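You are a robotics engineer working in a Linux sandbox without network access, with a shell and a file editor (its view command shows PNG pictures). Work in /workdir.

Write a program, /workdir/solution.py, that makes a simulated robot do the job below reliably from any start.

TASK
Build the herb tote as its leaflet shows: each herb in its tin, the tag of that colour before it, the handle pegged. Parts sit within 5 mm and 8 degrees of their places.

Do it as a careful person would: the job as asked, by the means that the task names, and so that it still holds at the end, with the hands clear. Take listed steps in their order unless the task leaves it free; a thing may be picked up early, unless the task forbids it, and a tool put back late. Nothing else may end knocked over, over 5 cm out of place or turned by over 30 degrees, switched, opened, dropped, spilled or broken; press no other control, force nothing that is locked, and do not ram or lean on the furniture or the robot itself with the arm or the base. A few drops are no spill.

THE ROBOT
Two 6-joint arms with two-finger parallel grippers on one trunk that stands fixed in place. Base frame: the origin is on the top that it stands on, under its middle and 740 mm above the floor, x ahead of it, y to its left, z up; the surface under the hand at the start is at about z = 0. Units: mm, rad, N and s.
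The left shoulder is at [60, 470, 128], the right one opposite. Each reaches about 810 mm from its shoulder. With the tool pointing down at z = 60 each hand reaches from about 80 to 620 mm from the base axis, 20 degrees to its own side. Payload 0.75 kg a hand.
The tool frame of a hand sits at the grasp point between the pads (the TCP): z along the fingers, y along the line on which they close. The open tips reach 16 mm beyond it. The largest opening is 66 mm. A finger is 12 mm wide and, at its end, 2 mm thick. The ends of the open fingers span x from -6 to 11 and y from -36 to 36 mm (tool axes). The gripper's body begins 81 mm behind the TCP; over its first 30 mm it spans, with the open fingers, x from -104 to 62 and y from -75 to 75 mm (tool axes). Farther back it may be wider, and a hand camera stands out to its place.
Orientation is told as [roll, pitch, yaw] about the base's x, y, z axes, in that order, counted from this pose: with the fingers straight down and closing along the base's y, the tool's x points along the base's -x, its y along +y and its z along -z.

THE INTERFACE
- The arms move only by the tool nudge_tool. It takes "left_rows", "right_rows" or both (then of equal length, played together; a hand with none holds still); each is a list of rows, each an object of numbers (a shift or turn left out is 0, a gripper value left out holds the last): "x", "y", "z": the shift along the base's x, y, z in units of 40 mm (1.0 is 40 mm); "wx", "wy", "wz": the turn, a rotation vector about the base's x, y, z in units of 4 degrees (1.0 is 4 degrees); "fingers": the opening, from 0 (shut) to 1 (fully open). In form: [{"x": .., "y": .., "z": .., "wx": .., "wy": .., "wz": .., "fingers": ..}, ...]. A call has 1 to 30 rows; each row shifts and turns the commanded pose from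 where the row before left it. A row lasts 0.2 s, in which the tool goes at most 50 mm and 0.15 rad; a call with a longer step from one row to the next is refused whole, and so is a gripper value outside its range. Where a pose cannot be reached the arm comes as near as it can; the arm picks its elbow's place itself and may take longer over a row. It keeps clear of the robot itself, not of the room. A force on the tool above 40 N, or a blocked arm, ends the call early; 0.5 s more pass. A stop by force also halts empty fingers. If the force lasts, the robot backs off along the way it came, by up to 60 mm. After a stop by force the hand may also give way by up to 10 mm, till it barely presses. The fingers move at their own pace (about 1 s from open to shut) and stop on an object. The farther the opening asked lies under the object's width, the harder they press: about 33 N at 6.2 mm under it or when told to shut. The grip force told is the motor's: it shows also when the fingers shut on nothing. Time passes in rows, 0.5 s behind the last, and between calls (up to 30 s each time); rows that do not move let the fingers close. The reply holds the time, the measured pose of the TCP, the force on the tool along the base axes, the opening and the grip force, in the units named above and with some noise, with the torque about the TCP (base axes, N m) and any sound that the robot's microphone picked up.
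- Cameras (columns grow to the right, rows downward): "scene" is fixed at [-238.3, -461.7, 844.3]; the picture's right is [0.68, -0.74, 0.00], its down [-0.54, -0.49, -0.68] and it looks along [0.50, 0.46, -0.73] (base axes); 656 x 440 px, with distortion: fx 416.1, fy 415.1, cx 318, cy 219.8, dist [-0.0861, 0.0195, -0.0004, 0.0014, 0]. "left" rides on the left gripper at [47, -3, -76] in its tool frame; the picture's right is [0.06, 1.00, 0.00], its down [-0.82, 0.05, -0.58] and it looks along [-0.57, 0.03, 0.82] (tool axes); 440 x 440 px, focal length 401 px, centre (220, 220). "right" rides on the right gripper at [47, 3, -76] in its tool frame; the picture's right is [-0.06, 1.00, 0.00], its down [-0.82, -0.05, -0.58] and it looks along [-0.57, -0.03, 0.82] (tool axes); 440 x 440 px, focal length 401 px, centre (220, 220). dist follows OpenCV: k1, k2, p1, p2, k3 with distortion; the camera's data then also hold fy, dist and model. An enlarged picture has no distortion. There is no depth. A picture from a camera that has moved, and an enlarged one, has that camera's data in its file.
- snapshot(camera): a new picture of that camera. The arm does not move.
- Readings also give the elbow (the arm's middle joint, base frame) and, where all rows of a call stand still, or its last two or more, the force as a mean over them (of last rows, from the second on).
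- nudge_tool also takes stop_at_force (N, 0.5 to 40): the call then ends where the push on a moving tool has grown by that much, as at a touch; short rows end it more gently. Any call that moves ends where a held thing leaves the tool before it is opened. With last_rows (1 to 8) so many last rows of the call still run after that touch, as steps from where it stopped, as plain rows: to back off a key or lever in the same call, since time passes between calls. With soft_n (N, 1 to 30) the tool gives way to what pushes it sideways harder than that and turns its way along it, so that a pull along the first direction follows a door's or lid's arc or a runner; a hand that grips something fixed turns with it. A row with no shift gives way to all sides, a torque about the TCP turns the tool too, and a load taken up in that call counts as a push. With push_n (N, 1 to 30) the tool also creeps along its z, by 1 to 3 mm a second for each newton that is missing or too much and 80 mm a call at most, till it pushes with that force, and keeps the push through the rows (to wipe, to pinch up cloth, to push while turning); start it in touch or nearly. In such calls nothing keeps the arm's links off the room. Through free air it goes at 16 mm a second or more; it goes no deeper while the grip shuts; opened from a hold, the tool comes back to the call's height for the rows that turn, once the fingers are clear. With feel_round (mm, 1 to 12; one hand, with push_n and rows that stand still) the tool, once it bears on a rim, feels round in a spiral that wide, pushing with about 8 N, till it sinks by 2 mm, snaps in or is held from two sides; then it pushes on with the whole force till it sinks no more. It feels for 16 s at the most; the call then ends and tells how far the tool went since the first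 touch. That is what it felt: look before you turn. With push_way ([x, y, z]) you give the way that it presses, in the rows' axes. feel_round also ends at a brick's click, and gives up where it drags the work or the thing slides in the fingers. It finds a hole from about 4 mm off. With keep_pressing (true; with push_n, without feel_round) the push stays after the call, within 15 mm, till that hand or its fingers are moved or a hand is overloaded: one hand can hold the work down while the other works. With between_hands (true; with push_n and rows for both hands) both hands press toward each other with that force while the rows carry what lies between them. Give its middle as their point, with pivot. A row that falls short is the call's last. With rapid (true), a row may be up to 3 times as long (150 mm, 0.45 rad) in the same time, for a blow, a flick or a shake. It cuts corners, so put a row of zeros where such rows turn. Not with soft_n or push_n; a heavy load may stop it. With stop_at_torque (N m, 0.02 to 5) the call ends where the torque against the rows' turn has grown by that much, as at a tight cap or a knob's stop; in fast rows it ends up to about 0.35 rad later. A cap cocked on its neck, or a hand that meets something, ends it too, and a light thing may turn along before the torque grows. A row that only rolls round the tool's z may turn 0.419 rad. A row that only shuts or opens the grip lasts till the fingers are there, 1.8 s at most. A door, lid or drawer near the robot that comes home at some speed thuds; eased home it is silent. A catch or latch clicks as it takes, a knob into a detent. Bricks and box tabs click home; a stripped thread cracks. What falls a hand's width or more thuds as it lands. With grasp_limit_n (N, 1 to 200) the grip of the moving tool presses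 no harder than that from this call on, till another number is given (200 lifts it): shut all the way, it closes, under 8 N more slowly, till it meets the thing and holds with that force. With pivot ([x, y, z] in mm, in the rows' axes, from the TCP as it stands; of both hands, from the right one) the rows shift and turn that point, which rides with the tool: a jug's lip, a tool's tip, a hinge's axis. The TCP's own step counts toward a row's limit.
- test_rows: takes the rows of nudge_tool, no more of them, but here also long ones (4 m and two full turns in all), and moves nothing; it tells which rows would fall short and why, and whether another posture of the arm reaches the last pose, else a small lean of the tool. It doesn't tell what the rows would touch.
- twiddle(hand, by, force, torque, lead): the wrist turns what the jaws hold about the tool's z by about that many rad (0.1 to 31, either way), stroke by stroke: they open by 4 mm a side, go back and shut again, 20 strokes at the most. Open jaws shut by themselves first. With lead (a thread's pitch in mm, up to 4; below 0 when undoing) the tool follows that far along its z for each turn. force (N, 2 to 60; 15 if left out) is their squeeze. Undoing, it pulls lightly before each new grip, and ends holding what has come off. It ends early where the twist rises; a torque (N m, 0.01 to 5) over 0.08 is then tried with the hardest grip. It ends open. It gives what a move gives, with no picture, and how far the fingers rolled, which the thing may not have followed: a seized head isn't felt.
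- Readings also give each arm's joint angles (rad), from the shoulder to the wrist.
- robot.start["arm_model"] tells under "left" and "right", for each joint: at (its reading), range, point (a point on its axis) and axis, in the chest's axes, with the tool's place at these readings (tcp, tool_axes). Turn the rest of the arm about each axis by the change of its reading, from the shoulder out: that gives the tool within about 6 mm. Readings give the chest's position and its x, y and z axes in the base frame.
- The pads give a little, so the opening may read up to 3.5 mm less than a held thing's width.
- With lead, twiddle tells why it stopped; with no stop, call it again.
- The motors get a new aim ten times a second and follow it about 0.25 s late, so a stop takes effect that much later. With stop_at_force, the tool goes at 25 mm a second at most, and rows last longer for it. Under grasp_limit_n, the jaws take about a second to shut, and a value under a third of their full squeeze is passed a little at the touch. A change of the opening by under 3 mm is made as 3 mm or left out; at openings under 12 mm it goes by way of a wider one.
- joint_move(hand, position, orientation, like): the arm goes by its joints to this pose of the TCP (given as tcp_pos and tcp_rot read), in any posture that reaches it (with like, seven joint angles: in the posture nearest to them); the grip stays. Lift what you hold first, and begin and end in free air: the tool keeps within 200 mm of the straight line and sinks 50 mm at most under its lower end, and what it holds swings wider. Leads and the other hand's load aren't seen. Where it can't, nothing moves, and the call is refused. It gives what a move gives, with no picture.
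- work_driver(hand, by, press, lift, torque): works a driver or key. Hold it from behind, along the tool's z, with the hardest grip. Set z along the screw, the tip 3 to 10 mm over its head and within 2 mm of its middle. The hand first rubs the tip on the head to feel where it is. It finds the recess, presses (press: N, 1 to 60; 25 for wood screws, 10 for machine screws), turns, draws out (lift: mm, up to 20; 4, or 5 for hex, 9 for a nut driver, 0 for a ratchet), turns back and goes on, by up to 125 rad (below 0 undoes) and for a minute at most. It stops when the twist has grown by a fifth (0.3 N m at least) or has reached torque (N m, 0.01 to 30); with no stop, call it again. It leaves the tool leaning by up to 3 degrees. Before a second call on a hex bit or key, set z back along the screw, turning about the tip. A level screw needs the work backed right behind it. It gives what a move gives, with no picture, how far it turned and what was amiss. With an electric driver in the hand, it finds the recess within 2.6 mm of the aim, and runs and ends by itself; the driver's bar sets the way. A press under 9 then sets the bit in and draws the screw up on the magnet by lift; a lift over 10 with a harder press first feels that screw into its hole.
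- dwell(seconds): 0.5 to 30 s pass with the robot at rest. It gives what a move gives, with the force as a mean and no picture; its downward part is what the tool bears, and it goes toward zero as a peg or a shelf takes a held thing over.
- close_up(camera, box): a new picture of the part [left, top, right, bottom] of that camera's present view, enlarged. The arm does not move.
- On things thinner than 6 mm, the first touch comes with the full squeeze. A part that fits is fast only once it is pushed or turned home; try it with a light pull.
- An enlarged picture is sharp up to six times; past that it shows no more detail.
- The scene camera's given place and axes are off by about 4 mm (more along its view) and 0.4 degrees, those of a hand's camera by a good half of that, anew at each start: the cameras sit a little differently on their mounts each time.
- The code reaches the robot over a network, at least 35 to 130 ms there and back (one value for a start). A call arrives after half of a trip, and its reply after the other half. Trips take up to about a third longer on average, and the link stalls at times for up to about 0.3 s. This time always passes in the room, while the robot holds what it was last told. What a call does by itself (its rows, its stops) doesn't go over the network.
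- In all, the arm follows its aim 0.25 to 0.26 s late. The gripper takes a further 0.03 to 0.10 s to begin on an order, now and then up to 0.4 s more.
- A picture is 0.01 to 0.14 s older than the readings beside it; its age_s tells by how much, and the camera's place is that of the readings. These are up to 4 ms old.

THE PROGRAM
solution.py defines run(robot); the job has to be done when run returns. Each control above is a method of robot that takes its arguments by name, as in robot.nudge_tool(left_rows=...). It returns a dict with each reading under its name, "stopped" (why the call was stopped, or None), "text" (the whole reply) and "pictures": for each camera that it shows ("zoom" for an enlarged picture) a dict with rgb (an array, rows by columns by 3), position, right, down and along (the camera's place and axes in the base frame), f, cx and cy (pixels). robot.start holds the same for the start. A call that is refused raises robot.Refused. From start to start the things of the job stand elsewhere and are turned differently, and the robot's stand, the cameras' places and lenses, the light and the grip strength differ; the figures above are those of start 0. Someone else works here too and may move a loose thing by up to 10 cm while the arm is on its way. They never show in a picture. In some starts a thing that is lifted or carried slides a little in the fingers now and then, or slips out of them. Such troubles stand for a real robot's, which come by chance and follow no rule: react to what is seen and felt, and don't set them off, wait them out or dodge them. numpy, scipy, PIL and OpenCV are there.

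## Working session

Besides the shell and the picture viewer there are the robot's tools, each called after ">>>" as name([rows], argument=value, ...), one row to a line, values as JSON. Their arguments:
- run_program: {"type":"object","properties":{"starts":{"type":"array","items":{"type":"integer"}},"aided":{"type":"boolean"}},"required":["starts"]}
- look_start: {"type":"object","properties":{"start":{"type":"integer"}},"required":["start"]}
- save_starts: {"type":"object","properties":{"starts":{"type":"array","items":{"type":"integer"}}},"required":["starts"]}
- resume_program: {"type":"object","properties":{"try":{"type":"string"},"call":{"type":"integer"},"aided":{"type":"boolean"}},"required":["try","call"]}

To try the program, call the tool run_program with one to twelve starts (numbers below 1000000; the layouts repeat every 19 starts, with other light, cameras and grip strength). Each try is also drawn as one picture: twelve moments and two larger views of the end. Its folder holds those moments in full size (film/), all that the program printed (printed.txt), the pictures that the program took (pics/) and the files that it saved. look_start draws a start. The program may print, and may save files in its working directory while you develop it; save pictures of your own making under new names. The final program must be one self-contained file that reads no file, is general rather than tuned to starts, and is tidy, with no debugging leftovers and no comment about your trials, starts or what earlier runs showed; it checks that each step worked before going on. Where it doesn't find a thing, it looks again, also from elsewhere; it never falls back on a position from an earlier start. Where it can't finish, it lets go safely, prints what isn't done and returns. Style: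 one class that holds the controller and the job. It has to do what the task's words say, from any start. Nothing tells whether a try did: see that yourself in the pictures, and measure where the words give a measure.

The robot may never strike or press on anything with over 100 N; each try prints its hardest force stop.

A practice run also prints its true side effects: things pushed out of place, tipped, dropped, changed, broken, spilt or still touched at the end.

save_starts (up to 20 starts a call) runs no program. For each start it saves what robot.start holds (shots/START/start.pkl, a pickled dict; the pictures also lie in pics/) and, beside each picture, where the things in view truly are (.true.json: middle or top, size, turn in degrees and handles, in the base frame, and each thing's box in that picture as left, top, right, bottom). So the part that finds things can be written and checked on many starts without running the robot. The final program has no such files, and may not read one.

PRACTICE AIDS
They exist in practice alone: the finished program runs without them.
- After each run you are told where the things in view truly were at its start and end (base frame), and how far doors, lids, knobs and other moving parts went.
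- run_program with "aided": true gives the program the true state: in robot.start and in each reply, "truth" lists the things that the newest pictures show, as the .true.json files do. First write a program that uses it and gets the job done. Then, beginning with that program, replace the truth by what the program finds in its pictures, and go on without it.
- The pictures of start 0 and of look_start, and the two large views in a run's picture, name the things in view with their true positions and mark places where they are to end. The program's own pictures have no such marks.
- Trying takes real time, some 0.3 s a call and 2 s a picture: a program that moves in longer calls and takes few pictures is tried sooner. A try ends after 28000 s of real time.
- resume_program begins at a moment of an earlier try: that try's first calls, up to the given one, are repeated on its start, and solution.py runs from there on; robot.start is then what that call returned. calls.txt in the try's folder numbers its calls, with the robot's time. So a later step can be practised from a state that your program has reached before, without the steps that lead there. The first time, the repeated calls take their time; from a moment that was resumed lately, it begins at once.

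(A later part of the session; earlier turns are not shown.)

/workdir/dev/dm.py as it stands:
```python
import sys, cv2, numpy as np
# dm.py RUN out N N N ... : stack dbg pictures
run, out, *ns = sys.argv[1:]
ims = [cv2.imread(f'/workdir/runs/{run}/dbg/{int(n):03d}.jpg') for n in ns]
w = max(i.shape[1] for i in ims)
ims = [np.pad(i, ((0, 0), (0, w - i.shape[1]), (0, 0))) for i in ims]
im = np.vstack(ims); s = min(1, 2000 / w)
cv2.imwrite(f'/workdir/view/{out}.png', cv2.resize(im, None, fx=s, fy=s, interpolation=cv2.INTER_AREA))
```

View /workdir/view/a.png

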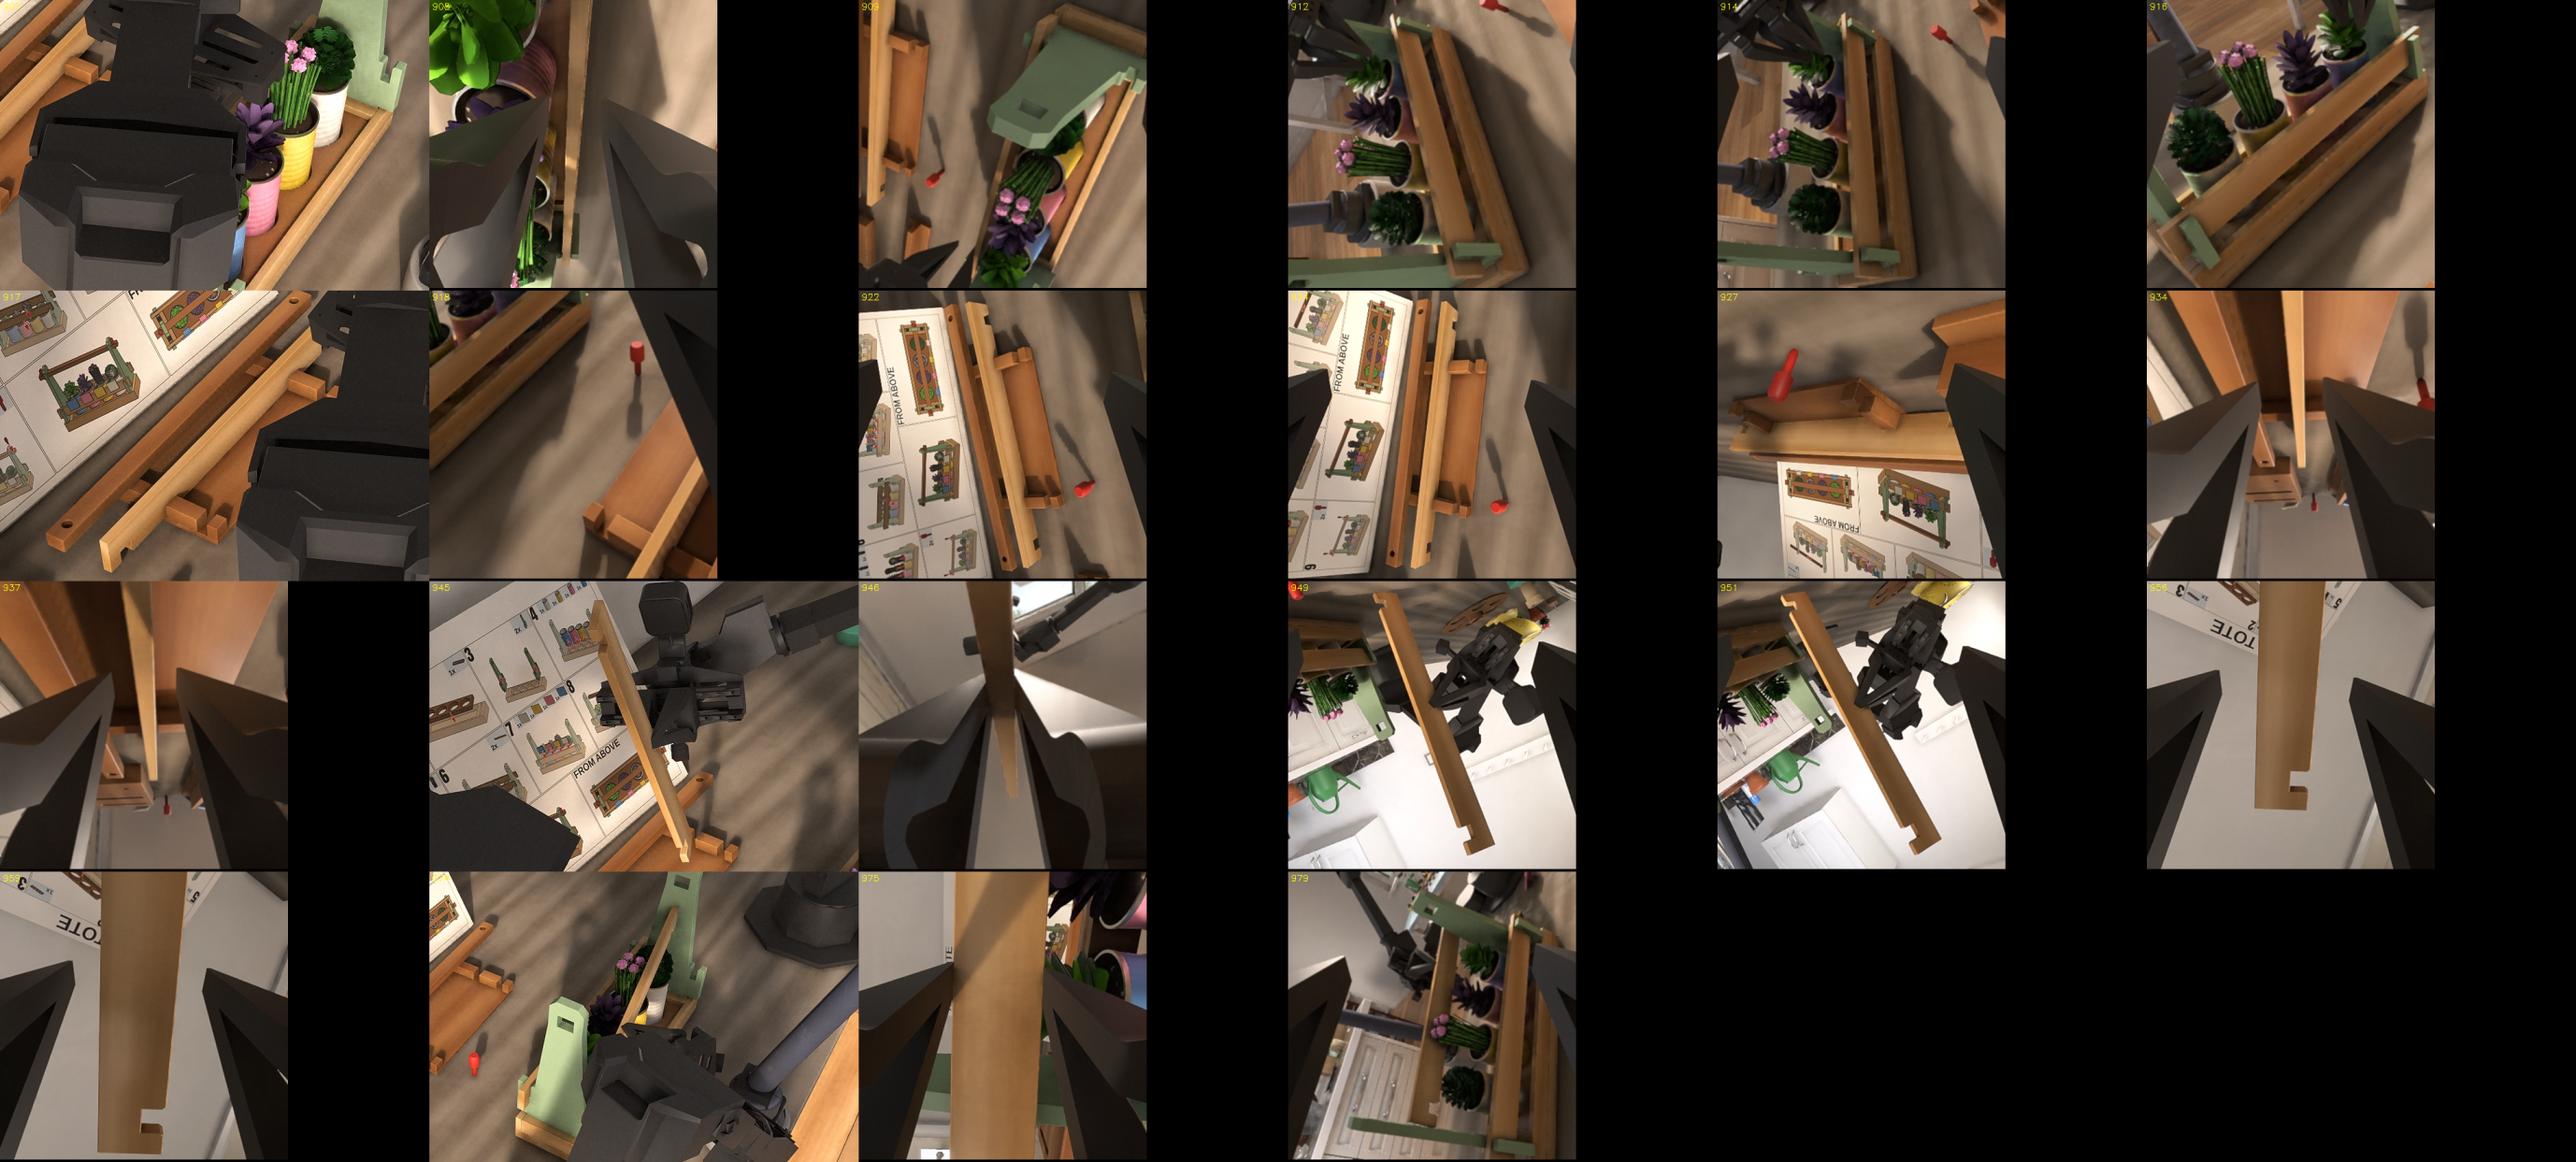

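```bash
cd /workdir; python3 dev/dm.py 033_start82 a 15 16 17 22 32; grep -v "!!" runs/033_start82/log.txt | awk '$1>=150 && $1<=300' | grep -v -E "settle" | cut -c1-200 | head -40
```

```text
 201   62  find yellow tag True [368.4 283.9  33.6] up [0. 0. 1.]
 201   64  CHECKPOINT stock 201
 201   64  > locate holder
 204   64   fit#1 sl [holder s0.76 n542 d[-0.4  0.4 -0.9 -0.   0.   0. ]]
 204   64  > locate blue tag
 216   65   find blue tag True [199.4 408.1   8.1] up [ 0.  -0.8 -0.7]
 216   66  plan blue tag give 0 (3.6, ['left w3 k0.0 at[ -0.  -2. -15.] z[0.2 0.  1. ]'])
 216   66  > set_down blue tag 
 216   66   > pick blue tag left 
 217   66    fingers left 19.0 -> 18.7 0.0
 220   67    fit#2 l [blue tag s0.66 n137 d[ 0.3 -0.7 -0.  -2.   0.7 -1.1]]
 225   67    fit#3 l [blue tag s0.62 n140 d[-0.  -0.2 -0.5 -1.   1.  -0.5]]
 229   67    advance short -0.5 err [-1.4  0.7 -0.5  0.3  0.3  0. ] F [ 0.  -1.8  2.1] w 18.7
 232   67    fingers left 0.0 -> 2.9 30.5
 236   67   fit#4 sl [blue tag s0.66 n202 d[-2.   1.3 -0.4 -0.8  0.1  0.4]]
 239   67   advance short 0.0 err [ 0.2  0.7  0.   0.   0.4 -0.4] F [-0.6  2.4  2.2] w 2.9
 239   67   > let_go left
 241   67    fingers left 19.0 -> 19.0 0.1
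 242   67  misfit holder = 331.65 0.00
 242   67  plan holder give 0 (5.1, ['left w9 k0.0 at[0. 0. 9.] z[ 0. -0. -1.]'])
 242   67  > pick holder left 
 245   67   fingers left 24.8 -> 25.0 0.0
 247   67   fit#5 l [holder s0.73 n52 d[ 0.5 -0.7  0.6  0.1  0.1 -0.2]]
 249   67   fit#6 l [holder s0.74 n35 d[-0.1 -0.3 -0.3 -0.1  0.1  0.1]]
 253   67   advance short -0.4 err [-0.5  1.8 -0.4  0.2  0.2 -0.2] F [ 0.5 -0.5  3.1] w 25.0
 255   67   fingers left 0.0 -> 7.2 31.2
 256   67  > put holder left
 263   68    fit#7 slr [holder s0.67 n482 d[-0.2  0.9  0.8 -0.2 -0.7 -0.2]] [floor s0.73 n711 d[-0.3 -0.3 -0.1  0.  -0.1  0. ]]
 263   68   line_up holder = 1.55
 263   68   > insert holder left  0.40
 270   68     fit#8 slrr [holder s0.53 n694 d[ 2.1  0.1  2.7  0.1 -0.5 -0.1]] [floor s0.67 n769 d[-0.  -0.  -0.4 -0.  -0.   0. ]]
 270   69     fit#9 slrr [holder s0.56 n696 d[ 0.2 -0.1  0.8  0.  -0.4 -0. ]] [floor s0.62 n765 d[ 0.1 -0.  -0.3  0.   0.  -0.1]]
 270   69    line_up holder = 0.95
 281   69    peck [-1.2  2.9 -5.1] [-1.2  3.2 -6.3] [-0.3  2.9 -7.8] [-0.3  3.3 -9. ] F [-1.4  5.2 -1.3]
 281   69    advance short -2.1 err [ 0.3 -0.2 -2.1  0.7  0.8  0.2] F [-1.4  5.2 -1.3] w 7.2
 284   69    fit#10 slr [holder s0.70 n339 d[-0.6 -0.8 -2.7 -0.3  0.8 -0.1]] [floor s0.73 n400 d[-1.2  1.1  1.1  0.  -0.1  0.2]]
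 286   69    advance short -0.2 err [ 1.2  0.2 -0.2  0.1 -0.2  0. ] F [-0.5  1.5  0.5] w 7.2
 289   69    fit#11 slr [holder s0.67 n267 d[-0.4 -0.3 -0.1 -0.1  0.8 -0.2]] [floor s0.77 n452 d[-0.2  0.6 -0.6  0.  -0.1  0.1]]
 289   69   < insert True
 289   69   > let_go left
```

View /workdir/view/a.png

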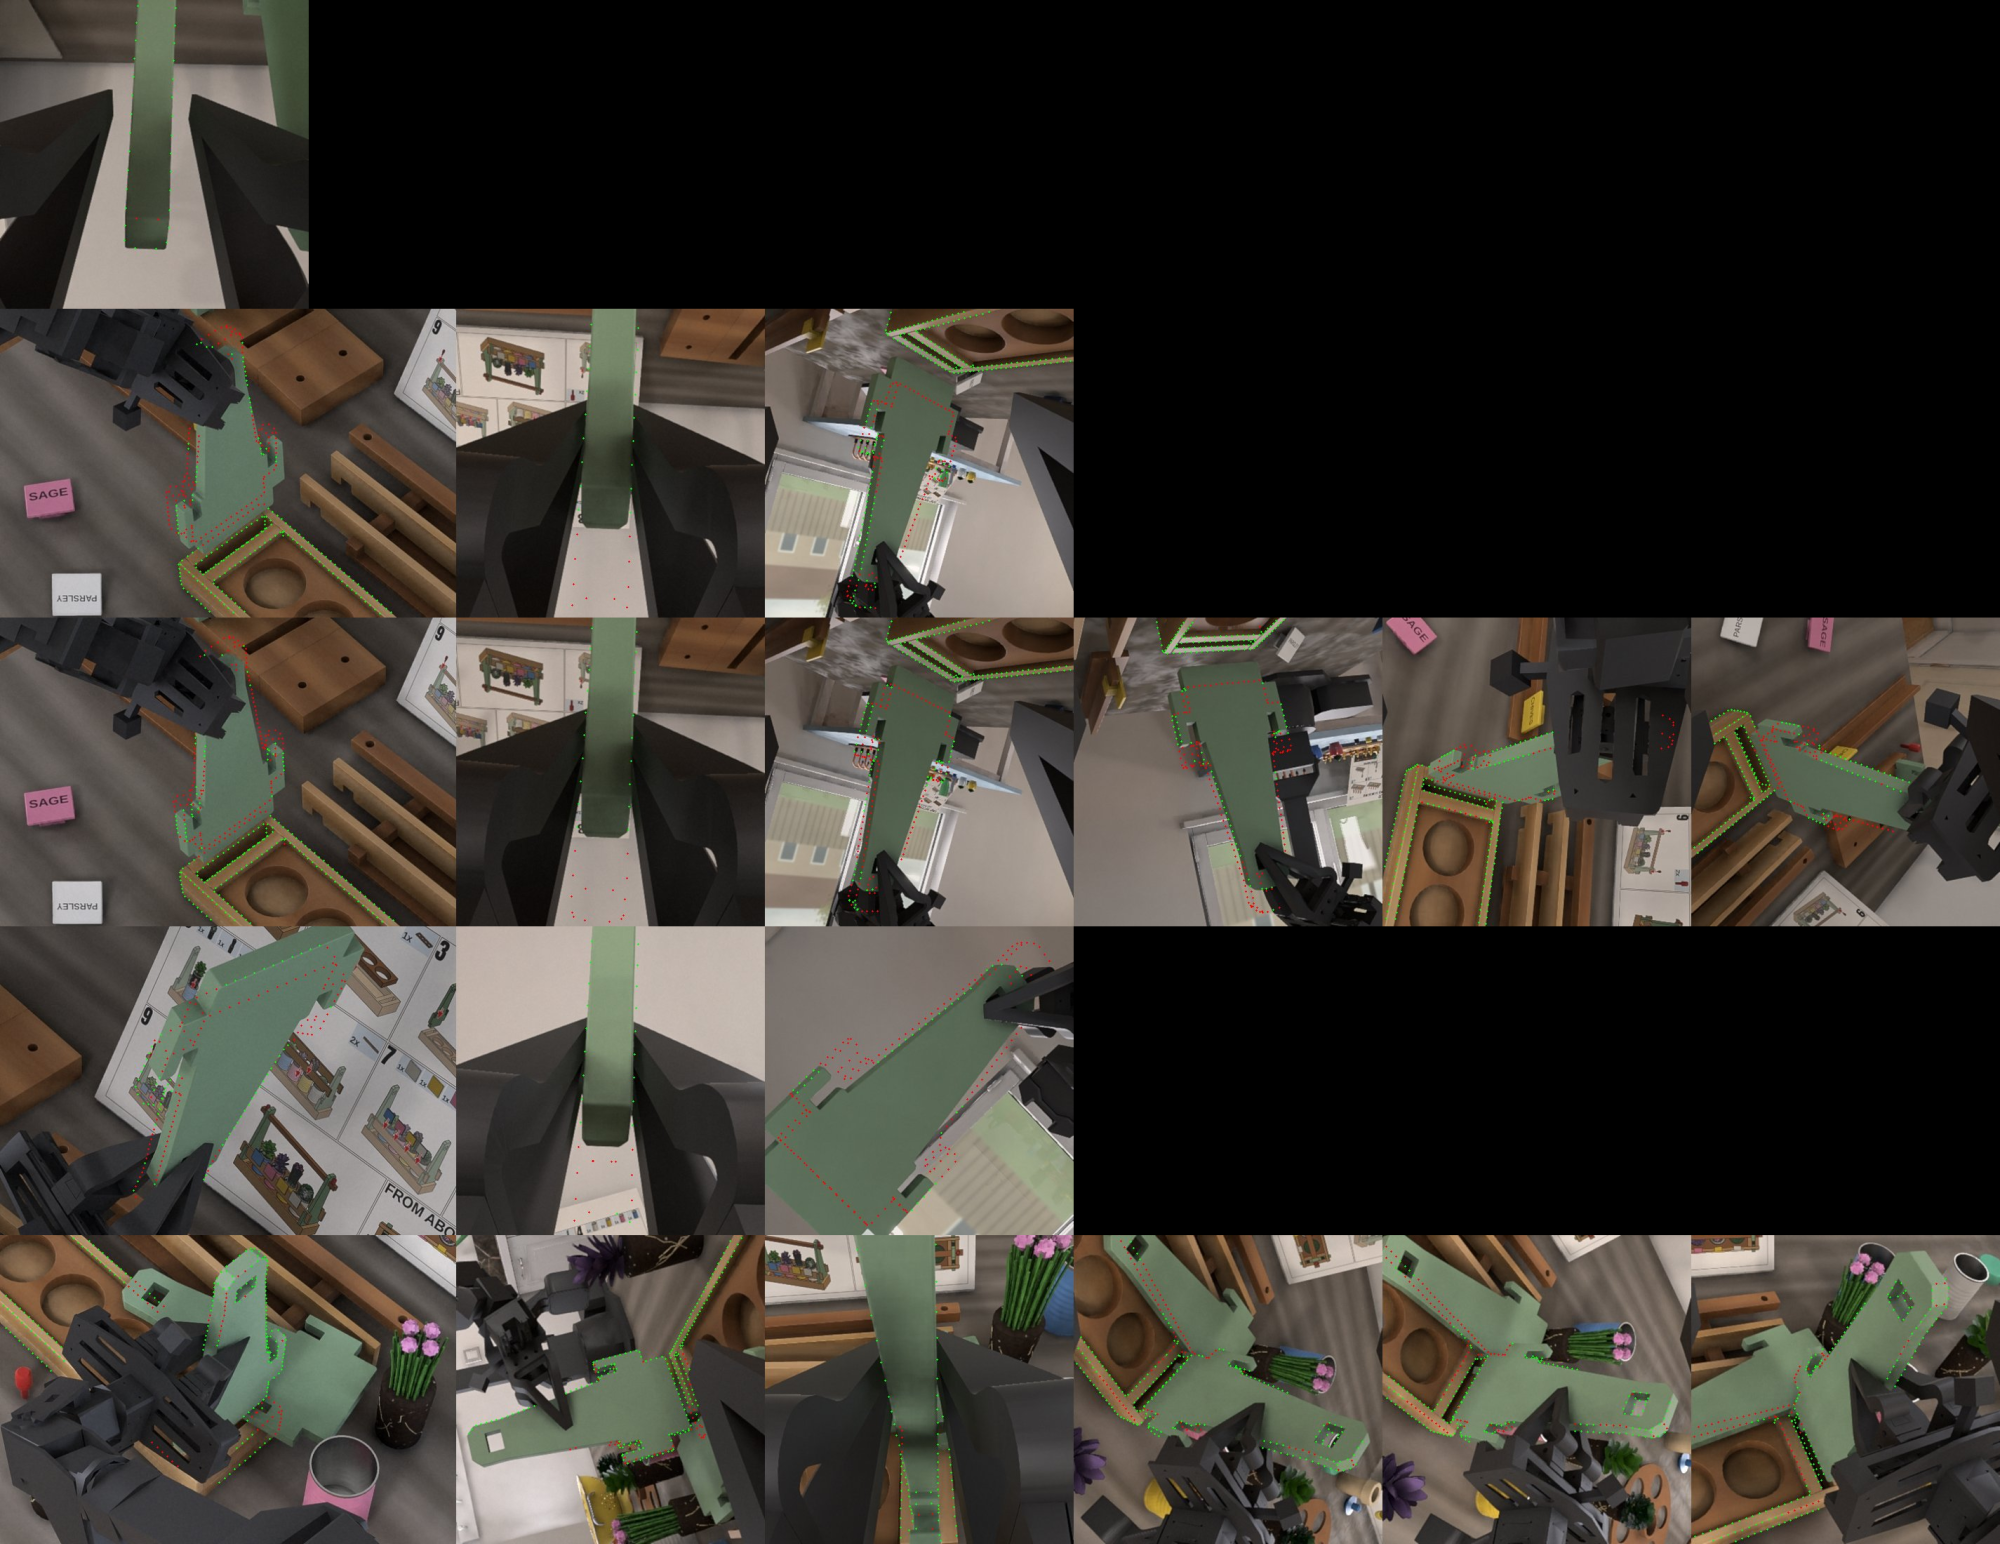

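```bash
cd /workdir; awk '$1>=1640 && $1<=1950' runs/033_start81/log.txt | grep -v -E "settle" | cut -c1-215 | awk 'NR<=60'
```

```text
1640  154    advance short -1.5 err [-0.5 -1.5 -0.3  0.2 -0.1  0.1] F [-4.1  4.  -1.1] w 16.9
1642  155     fit#178 sr [handle s0.62 n188 d[ 0.4 -1.2  0.7  0.3  0.1 -0.4]] [board 1 s0.00 n0 d[0. 0. 0. 0. 0. 0.]] [board 2 s0.62 n230 d[-0.6 -3.1 -0.6  1.4 -0.3  0.2]] [floor s0.66 n299 d[-1.1 -1.5  1.2  0.  -0.
1642  155    line_up handle = 2.04
1643  155    advance short -0.3 err [ 0.4 -0.4 -0.5  0.2 -0.1 -0.3] F [-3.   3.5 -0.8] w 16.9
1645  155     fit#179 sr [handle s0.74 n180 d[-0.6  2.1 -0.9 -0.8  0.1  0.4]] [board 1 s0.00 n0 d[0. 0. 0. 0. 0. 0.]] [board 2 s0.62 n224 d[ 0.  -0.6 -0.   0.2 -0.1  0.1]] [floor s0.65 n290 d[-0.3 -1.2  1.4  0.  -0.
1645  155    line_up handle = 3.55
1649  155    advance short 0.0 err [-0.4  0.  -1.2  0.3 -0.4 -0.1] F [-3.6  3.9 -4.2] w 16.9
1651  156     fit#180 sr [handle s0.68 n217 d[-0.2  0.2  0.3 -0.8  0.   0.1]] [board 1 s0.00 n0 d[0. 0. 0. 0. 0. 0.]] [board 2 s0.60 n232 d[-0.1  0.3  0.3 -0.1  0.1 -0.1]] [floor s0.67 n273 d[ 0.1  1.1 -0.6  0.1 -0.
1651  156    line_up handle = 0.89
1651  156   < thread True
1651  156   > shuffle left
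1660  157    fit#181 srrr [handle s0.58 n703 d[-0.6  0.4  1.2 -0.1  0.3  0.1]] [board 1 s0.62 n407 d[ 0.9 -5.5 -1.1  3.  -0.   0.1]] [board 2 s0.62 n502 d[ 0.   0.2  1.  -0.4  0.1 -0.1]] [floor s0.65 n1063 d[ 0.8 -1
1674  158    fit#182 srr [handle s0.59 n564 d[-0.4  0.   0.2  0.  -0.   0.2]] [board 1 s0.65 n315 d[ 0.2  3.2 -0.4 -1.7  0.1 -0. ]] [board 2 s0.67 n367 d[-0.   2.2  0.1 -1.2  0.   0. ]] [floor s0.62 n947 d[ 0.   1.1
1691  160    fit#183 srrr [handle s0.65 n730 d[ 0.2 -0.4  0.3  0.1  0.6 -0.1]] [board 1 s0.64 n399 d[-0.2  0.4 -0.8 -0.2  0.1 -0. ]] [board 2 s0.67 n496 d[-0.4 -0.2  0.2 -0.1 -0.  -0.3]] [floor s0.62 n916 d[-0.1  0.
1701  160   > let_go left
1702  160    fingers left 34.0 -> 34.1 0.1
1703  160  > is_home handle
1708  161   fit#184 srl [handle s0.65 n655 d[ 0.4 -0.6 -1.5  0.1  0.1  0. ]] [board 1 s0.64 n303 d[ 0.7  0.9 -0.5  0.3 -0.  -0.2]] [board 2 s0.63 n349 d[ 0.4  2.  -0.6 -1.1  0.1  0. ]] [floor s0.60 n879 d[0.  0.7 0.
1708  162   misfit handle = 1.95 0.00
1708  162  < is_home True
1708  162  CHECKPOINT handle 1708
1708  162  > pair_up peg 1,peg 2
1708  163   plan peg 1 give 0 (4.7, ['left w14 k0.0 at[ 0.  0. 33.] z[ 0.  0. -1.]'])
1708  164   plan peg 2 give 0 (3.8, ['left w14 k0.0 at[ 0.  0. 33.] z[ 0.   0.7 -0.7]'])
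1708  164   plan peg 1 give 0 (4.7, ['left w14 k0.0 at[ 0.  0. 33.] z[ 0.  0. -1.]'])
1708  165   plan peg 2 give 0 (3.9, ['left w14 k0.0 at[ 0.  0. 33.] z[-0.  -0.7 -0.7]'])
1708  165  > locate peg 1
1713  166   fit#185 sll [peg 1 s0.74 n171 d[-0.1 -0.5 -0.5 -0.1  0.3 -0. ]]
1713  166  misfit peg 1 = 272.93 0.01
1713  166  plan peg 1 give 0 (4.7, ['left w14 k0.0 at[ 0.  0. 33.] z[ 0.  0. -1.]'])
1713  166  > pick peg 1 left 
1714  166   fingers left 30.0 -> 29.9 0.1
1718  166   fit#186 l [peg 1 s0.68 n43 d[ 0.3  0.3  0.2  1.1  0.6 -0. ]]
1720  166   fit#187 l [peg 1 s0.67 n47 d[ 0.   0.2 -0.  -0.2 -0.1  0. ]]
1727  166   advance short 0.9 err [ 0.6 -0.3  0.9  0.4  0.1 -0.1] F [-1.3 -0.4  2.4] w 29.9
1729  166   fingers left 0.0 -> 12.5 26.6
1730  166  > put peg 1 left
1733  167    fit#188 sl [peg 1 s0.74 n88 d[ 0.4  0.2 -0.3 -1.4 -0.2 -0.3]] [handle s0.75 n187 d[ 0.4 -2.4 -0.7 -0.  -0.  -0.1]] [floor s0.56 n110 d[-1.  -2.3 -0.5 -0.   0.   0. ]]
1733  167   line_up peg 1 = 2.07
1733  167   > insert peg 1 left  0.40
1745  168     fit#189 slrrr [peg 1 s0.74 n199 d[ 0.2 -0.7  1.2  1.6  0.3 -0.1]] [handle s0.66 n353 d[-0.2  0.3  0.5  0.   0.2 -0. ]] [floor s0.65 n130 d[-0.1 -2.4 -0.6  0.  -0.  -0.1]]
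1745  168    line_up peg 1 = 3.19
1747  168    peck [ 1.1 -1.1 -3.3] F [-4.8  3.8  9.9]
1748  168    advance short 1.6 err [ 0.1  0.1  1.6  0.1 -0.1 -0. ] F [ 4.1 -3.   5.3] w 12.3
1751  169    fit#190 slr [peg 1 s0.79 n91 d[-0.5  0.1  0.1 -6.3  0.7  0.2]] [handle s0.72 n220 d[ 0.1 -4.2 -0.6  0.1 -0.1 -0.1]] [floor s0.66 n187 d[-0.2  0.4  0.2 -0.  -0.  -0.1]]
1752  169    advance short 5.0 err [ 0.6  0.7  5.  -0.4 -0.7  0.1] F [-3.1  4.   7.1] w 12.3
1755  169    fit#191 slr [peg 1 s0.69 n74 d[-0.4 -1.3  0.7 -5.9  0.5  0. ]] [handle s0.69 n203 d[ 0.2 -4.7 -0.2 -0.  -0.1 -0.2]] [floor s0.69 n183 d[-0.  -1.   0.1  0.  -0.  -0.1]]
1755  170   < insert False
1755  170   > insert peg 1 left  0.60
1765  170     fit#192 slrrr [peg 1 s0.77 n164 d[ 0.4 -0.9 -0.2 -1.4 -0.9 -0.1]] [handle s0.64 n294 d[ 0.  -0.8  0.7 -0.1  0.1  0.1]] [floor s0.72 n112 d[ 0.3 -1.  -0.1  0.  -0.  -0. ]]
1765  171    line_up peg 1 = 2.63
1768  171    peck [ 0.4 -0.4 -2.5] F [-2.4  2.8 10.6]
1774  171    peck [ 0.5  0.  -2.8] F [-2.1  3.9  8.9]
1778  171    peck [ 1.4 -0.4 -2.4] F [-4.   3.4  2.9]
1782  171    peck [ 1.7  0.1 -2.6] F [-3.7  3.8  9.1]
1785  171    peck [ 0.7 -0.3 -2.3] F [-4.5  3.6  4.6]
1785  171   < insert False
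1785  171   > insert peg 1 left  0.80
1795  172     fit#193 slrrr [peg 1 s0.74 n163 d[ 0.8 -0.4 -0.1  0.2  0.6 -0.5]] [handle s0.69 n310 d[ 0.1  3.1  0.2 -0.1 -0.  -0.1]] [floor s0.61 n135 d[-0.1 -1.2 -0.   0.  -0.  -0. ]]
1795  172    line_up peg 1 = 5.27
```

```bash
cd /workdir; python3 dev/dm.py 033_start81 a 189 190 191 192 193; awk '$1>=1795 && $1<=2500' runs/033_start81/log.txt | grep -E "TROUBLE|plan|insert|misfit|is_home|handle.*s0.*peg|> (put|pick|even|shuffle|set_down)" | grep -v "< insert False" | cut -c1-150
```

```text
1810  173   > insert peg 1 left  1
1846  174   > insert peg 1 left  1.30
1904  177   > insert peg 1 left  1
1945  178  TROUBLE peg 1 it would not go in
1945  179  plan peg 1 give 0 (inf, ['left w14 k0 at[ 0. -0. 31.] z[-0.3  0.  -1. ]'])
1945  179  plan peg 1 give 1 (12.1, ['left w14 k0 at[ 0. -0. 31.] z[-0.3  0.  -1. ]'])
1945  179  > put peg 1 left
1956  180   > insert peg 1 left  0.40
2009  182   > insert peg 1 left  0.60
2066  183   > insert peg 1 left  0.80
2112  185   > insert peg 1 left  1
2166  186   > insert peg 1 left  1.30
2206  188   > insert peg 1 left  1
2249  189  TROUBLE peg 1 it would not go in
2249  199  plan peg 1 give 0 (0.2, ['left w14 k0 at[-1.  1. 30.] z[ 0.4  0.  -0.9]'])
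2249  199  > set_down peg 1 
2267  199  > is_home handle
2275  201   misfit handle = 10.31 0.00
2275  201  < is_home False
2279  201  misfit handle = 10.05 0.00
2279  201  > even_out
2279  202   plan handle give 0 (0.8, ['left w14 k0.0 at[0. 0. 0.] z[0.2 1.  0. ]'])
2292  202   > shuffle left
2335  207  > is_home handle
2342  208   misfit handle = 0.88 0.00
2342  208  < is_home True
2347  208  misfit peg 2 = 684.74 0.01
2347  209  plan peg 2 give 0 (4.9, ['left w14 k0.0 at[-1. -1. 36.] z[ 0.5  0.5 -0.7]'])
2347  209  > pick peg 2 left 
2361  210  > put peg 2 left
2367  211   > insert peg 2 left  0.40
2388  213   < insert True
2391  213  > is_home peg 2
2394  214   misfit peg 2 = 0.19 0.00
2394  214  < is_home True
2394  214  > is_home handle
2401  215   misfit handle = 1.42 0.00
2401  215  < is_home False
2404  216  misfit handle = 1.28 0.00
2404  216  > even_out
2404  216   plan handle give 0 (0.8, ['left w14 k0.0 at[0. 0. 0.] z[0. 1. 0.]'])
2419  216   > shuffle left
2469  221  > is_home handle
2472  222   misfit handle = 2.49 0.00
2472  222  < is_home True
2478  223  misfit peg 1 = 219.65 0.00
2478  224  plan peg 1 give 0 (3.5, ['left w14 k0.0 at[-2.  0. 36.] z[ 0.8 -0.2 -0.5]'])
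2478  224  > pick peg 1 left 
2491  224  > put peg 1 left
2499  225   > insert peg 1 left  0.40
```

View /workdir/view/a.png

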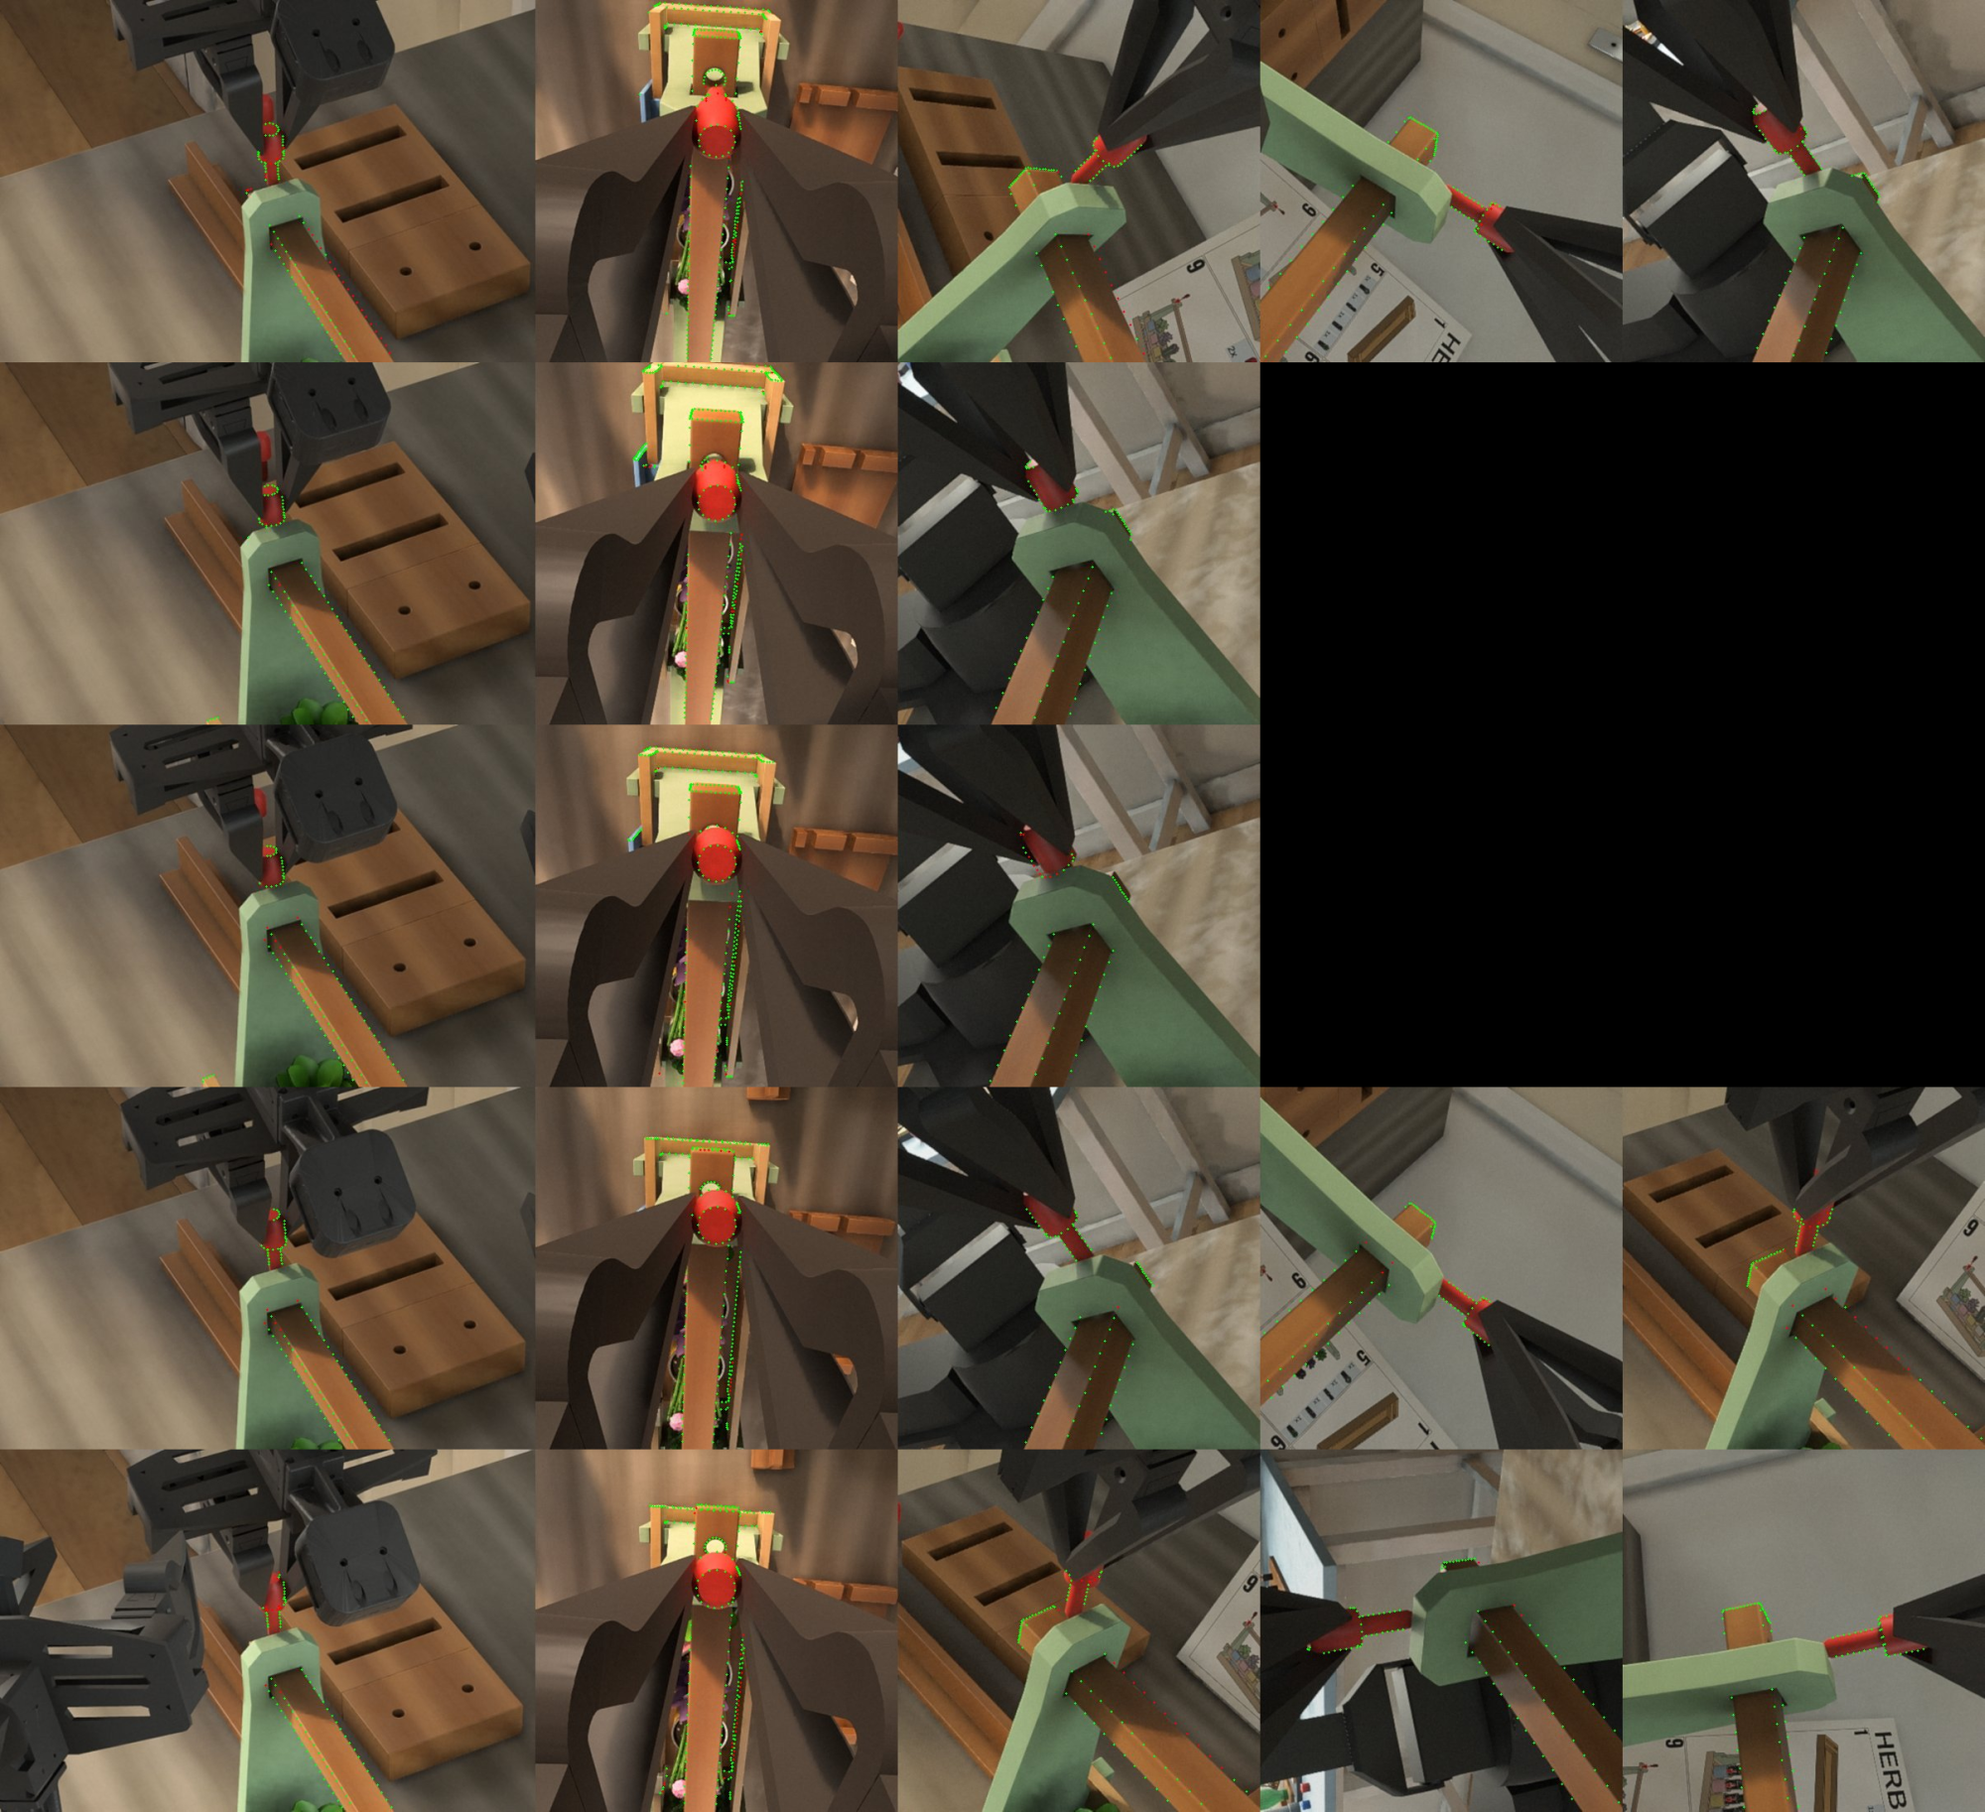

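```bash
cd /workdir; awk '$1>=1040 && $1<=1300' runs/033_start84/log.txt | grep -v -E "settle" | sed -E 's/\[floor.*//' | cut -c1-215 | awk 'NR<=70'
```

```text
1040  138   fit#115 l [slat 2 s0.88 n60 d[-0.1 -0.   0.4  0.  -0.  -0. ]]
1045  138   advance short -0.3 err [-0.5 -0.4 -0.1 -0.   0.2  0.3] F [-5.1  4.7  0.3] w 24.4
1046  138   fingers left 0.0 -> 6.9 33.2
1047  138  > hand_over slat 2 right  [304.3 -24.8 340. ]
1058  138   fit#116 srrr [slat 2 s0.62 n878 d[ 1.   1.2 -7.1 -0.8 -0.  -0.3]]
1059  139   fingers right 50.0 -> 50.0 0.0
1060  139   JOINTS right [0.424, -0.48, 0.0, 1.953, 0.422, 1.333, 0.346] [0.375, -0.47, 1.957, 0.438, 1.34, 0.294]
1067  139   fit#117 r [slat 2 s0.72 n102 d[ 0.5  0.5  2.4  0.5  0.3 -0.1]]
1070  139   fit#118 r [slat 2 s0.77 n58 d[ 0.2 -0.2  0.1 -0.1  0.4  0.1]]
1076  139   advance short -0.8 err [-0.2  1.  -1.2 -0.2  0.1 -0.2] F [-2.4 -5.7 -3.6] w 50.0
1080  139   fingers right 0.0 -> 32.9 32.9
1080  139   > let_go left
1082  139    fingers left 24.0 -> 23.9 0.1
1083  139  > put slat 2 right
1092  140    fit#119 sl [slat 2 s0.70 n371 d[ 2.9 -6.   0.6  0.2 -0.4 -0. ]] [board 1 s0.70 n332 d[-0.   0.2  0.4 -0.  -0.   0.2]] [board 2 s0.64 n243 d[-0.3 -0.3  0.3  0.1  0.  -0.1]] 
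1092  141   line_up slat 2 = 8.06
1099  141    fit#120 srl [slat 2 s0.71 n445 d[-0.3 -0.7 -0.2  0.1 -0.1  0. ]] [board 1 s0.66 n369 d[0.3 0.  0.1 0.1 0.1 0.2]] [board 2 s0.65 n248 d[ 0.   0.2  0.4 -0.   0.  -0.1]] 
1099  142   line_up slat 2 = 0.92
1099  142   > insert slat 2 right  0.40
1110  143     fit#121 slrlll [slat 2 s0.69 n777 d[-0.5 -0.2 -0.5 -0.2  0.2 -0. ]] [board 1 s0.61 n800 d[-0.7 -0.  -0.4 -0.1 -0.1 -0.3]] [board 2 s0.64 n542 d[-0.5  0.1 -0.3  0.1 -0.1 -0.3]] 
1110  144    line_up slat 2 = 0.68
1121  144    !! nudge_tool None right hand out of reach, approached as far as the arm can: row 2 (row 2: the arm would meet the robot's body; short by 3.0 mm and 0.0 rad)
1121  144    peck [-0.4  0.7  6.8] [-0.6  0.6  2.6] F [ 0.4 -0.8  1.1]
1128  144    !! nudge_tool None right hand out of reach, approached as far as the arm can: row 3 (row 3: the arm would meet the robot's body; short by 4.0 mm and 0.0 rad)
1128  144    peck [-0.   0.8  6.6] [-0.6  0.4  3.6] F [ 0.  -1.6  2.9]
1139  144    !! nudge_tool None right hand out of reach, approached as far as the arm can: row 1 (row 1: the arm would meet the robot's body; short by 3.0 mm and 0.0 rad)
1139  144    peck [ 0.5 -0.5  5.6] [ 0.7 -0.4  2.6] F [-0.4 -0.2  1.1]
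1150  144    !! nudge_tool None right hand out of reach, approached as far as the arm can: row 2 (row 2: the arm would meet the robot's body; short by 3.0 mm and 0.017 rad)
1150  144    peck [-0.5  0.4  7.4] [-0.5  0.5  3.8] F [ 0.3 -1.1  0.6]
1158  144    !! nudge_tool None right hand out of reach, approached as far as the arm can: row 3 (row 3: the arm would meet the robot's body; short by 3.0 mm and 0.0 rad)
1158  144    peck [-0.2 -0.4  1.6] [-0.1 -0.3  1. ] F [ 0.6 -0.6  1.7]
1158  144   < insert False
1158  144   > insert slat 2 right  0.60
1168  145     fit#122 slrlll [slat 2 s0.68 n886 d[-0.2  1.1 -1.1 -0.2  0.2  0. ]] [board 1 s0.63 n810 d[-0.4  0.  -0.5 -0.  -0.   0.4]] [board 2 s0.64 n566 d[-0.3  0.  -0.4 -0.  -0.1 -0.3]] 
1168  146    line_up slat 2 = 1.61
1171  146    !! nudge_tool None right hand out of reach, approached as far as the arm can: row 3 (row 3: the arm would meet the robot's body; short by 3.0 mm and 0.0 rad)
1171  146    peck [0.3 0.2 4.8] [0.  0.  2.2] F [ 1.8 -2.2  1.5]
1177  146    !! nudge_tool None right hand out of reach, approached as far as the arm can: row 2 (row 2: the arm would meet the robot's body; short by 4.0 mm and 0.017 rad)
1177  146    peck [-0.1  0.3  5. ] [0.1 0.4 2.7] F [-0.1 -1.3  1.2]
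1188  147    !! nudge_tool None right hand out of reach, approached as far as the arm can: row 2 (row 2: the arm would meet the robot's body; short by 4.0 mm and 0.017 rad)
1188  147    peck [0.  0.4 1.9] [0.2 0.5 0.4] F [ 0.9 -2.8  1.2]
1199  147    !! nudge_tool None right hand out of reach, approached as far as the arm can: row 2 (row 2: the arm would meet the robot's body; short by 4.0 mm and 0.017 rad)
1199  147    peck [-0.9  0.3  4.1] [-0.3  0.7  3.1] F [-0.9  0.7  0.7]
1210  147    !! nudge_tool None right hand out of reach, approached as far as the arm can: row 3 (row 3: the arm would meet the robot's body; short by 3.0 mm and 0.0 rad)
1210  147    peck [-0.5  0.1  2.9] [-0.5  0.1  2.4] F [-0.4 -0.5  0.5]
1210  147   < insert False
1210  147   > insert slat 2 right  0.80
1220  148     fit#123 slrlll [slat 2 s0.70 n891 d[-0.5 -0.1 -1.1 -0.3 -0.1 -0. ]] [board 1 s0.64 n773 d[ 0.2 -0.2  0.1  0.   0.   0.3]] [board 2 s0.65 n643 d[-0.2  0.   0.2 -0.1  0.   0. ]] 
1220  149    line_up slat 2 = 0.90
1231  149    !! nudge_tool None right hand out of reach, approached as far as the arm can: row 2 (row 2: the arm would meet the robot's body; short by 3.0 mm and 0.0 rad)
1231  149    peck [-0.3  0.7  7.3] [-0.6  0.6  3.5] F [ 1.1 -0.6  0.9]
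1242  149    !! nudge_tool None right hand out of reach, approached as far as the arm can: row 3 (row 3: the arm would meet the robot's body; short by 3.0 mm and 0.0 rad)
1242  149    peck [ 0.7 -0.5  1. ] [ 0.6 -0.5  0.2] F [-0.9 -0.7  2. ]
1247  149    !! nudge_tool None right hand out of reach, approached as far as the arm can: row 2 (row 2: the arm would meet the robot's body; short by 3.0 mm and 0.0 rad)
1247  149    peck [-1.6  0.4  3.7] [-0.9  0.8  1.5] F [-0.7 -0.3  1.1]
1258  149    !! nudge_tool None right hand out of reach, approached as far as the arm can: row 3 (row 3: the arm would meet the robot's body; short by 4.0 mm and 0.017 rad)
1258  149    peck [-1.3  1.3  2. ] [-0.1  2.1  0.3] F [0.1 0.2 1.9]
1265  149    !! nudge_tool None right hand out of reach, approached as far as the arm can: row 2 (row 2: the arm would meet the robot's body; short by 3.0 mm and 0.0 rad)
1265  149    peck [0.8 0.  4.3] [-0.1 -0.5  2.8] F [ 0.5 -2.2  2.3]
1265  149   < insert False
1265  149   > insert slat 2 right  1
1276  151     fit#124 slrlll [slat 2 s0.66 n843 d[ 0.7 -0.3  1.2  0.2 -0.  -0.1]] [board 1 s0.65 n711 d[ 0.1 -0.  -0.2  0.1  0.  -0.4]] [board 2 s0.63 n612 d[ 0.5 -0.4 -0.4  0.1  0.  -0. ]] 
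1276  152    line_up slat 2 = 3.28
1287  152    peck [ 0.6 -0.6  2.2] [ 0.7 -0.5  0.9] F [ 0.6 -1.3  1. ]
1298  152    !! nudge_tool None right hand out of reach, approached as far as the arm can: row 2 (row 2: the arm would meet the robot's body; short by 4.0 mm and 0.017 rad)
1298  152    peck [-0.3  0.9  5.2] [-0.4  0.9  0.8] F [ 0.8 -1.2  2.4]
```

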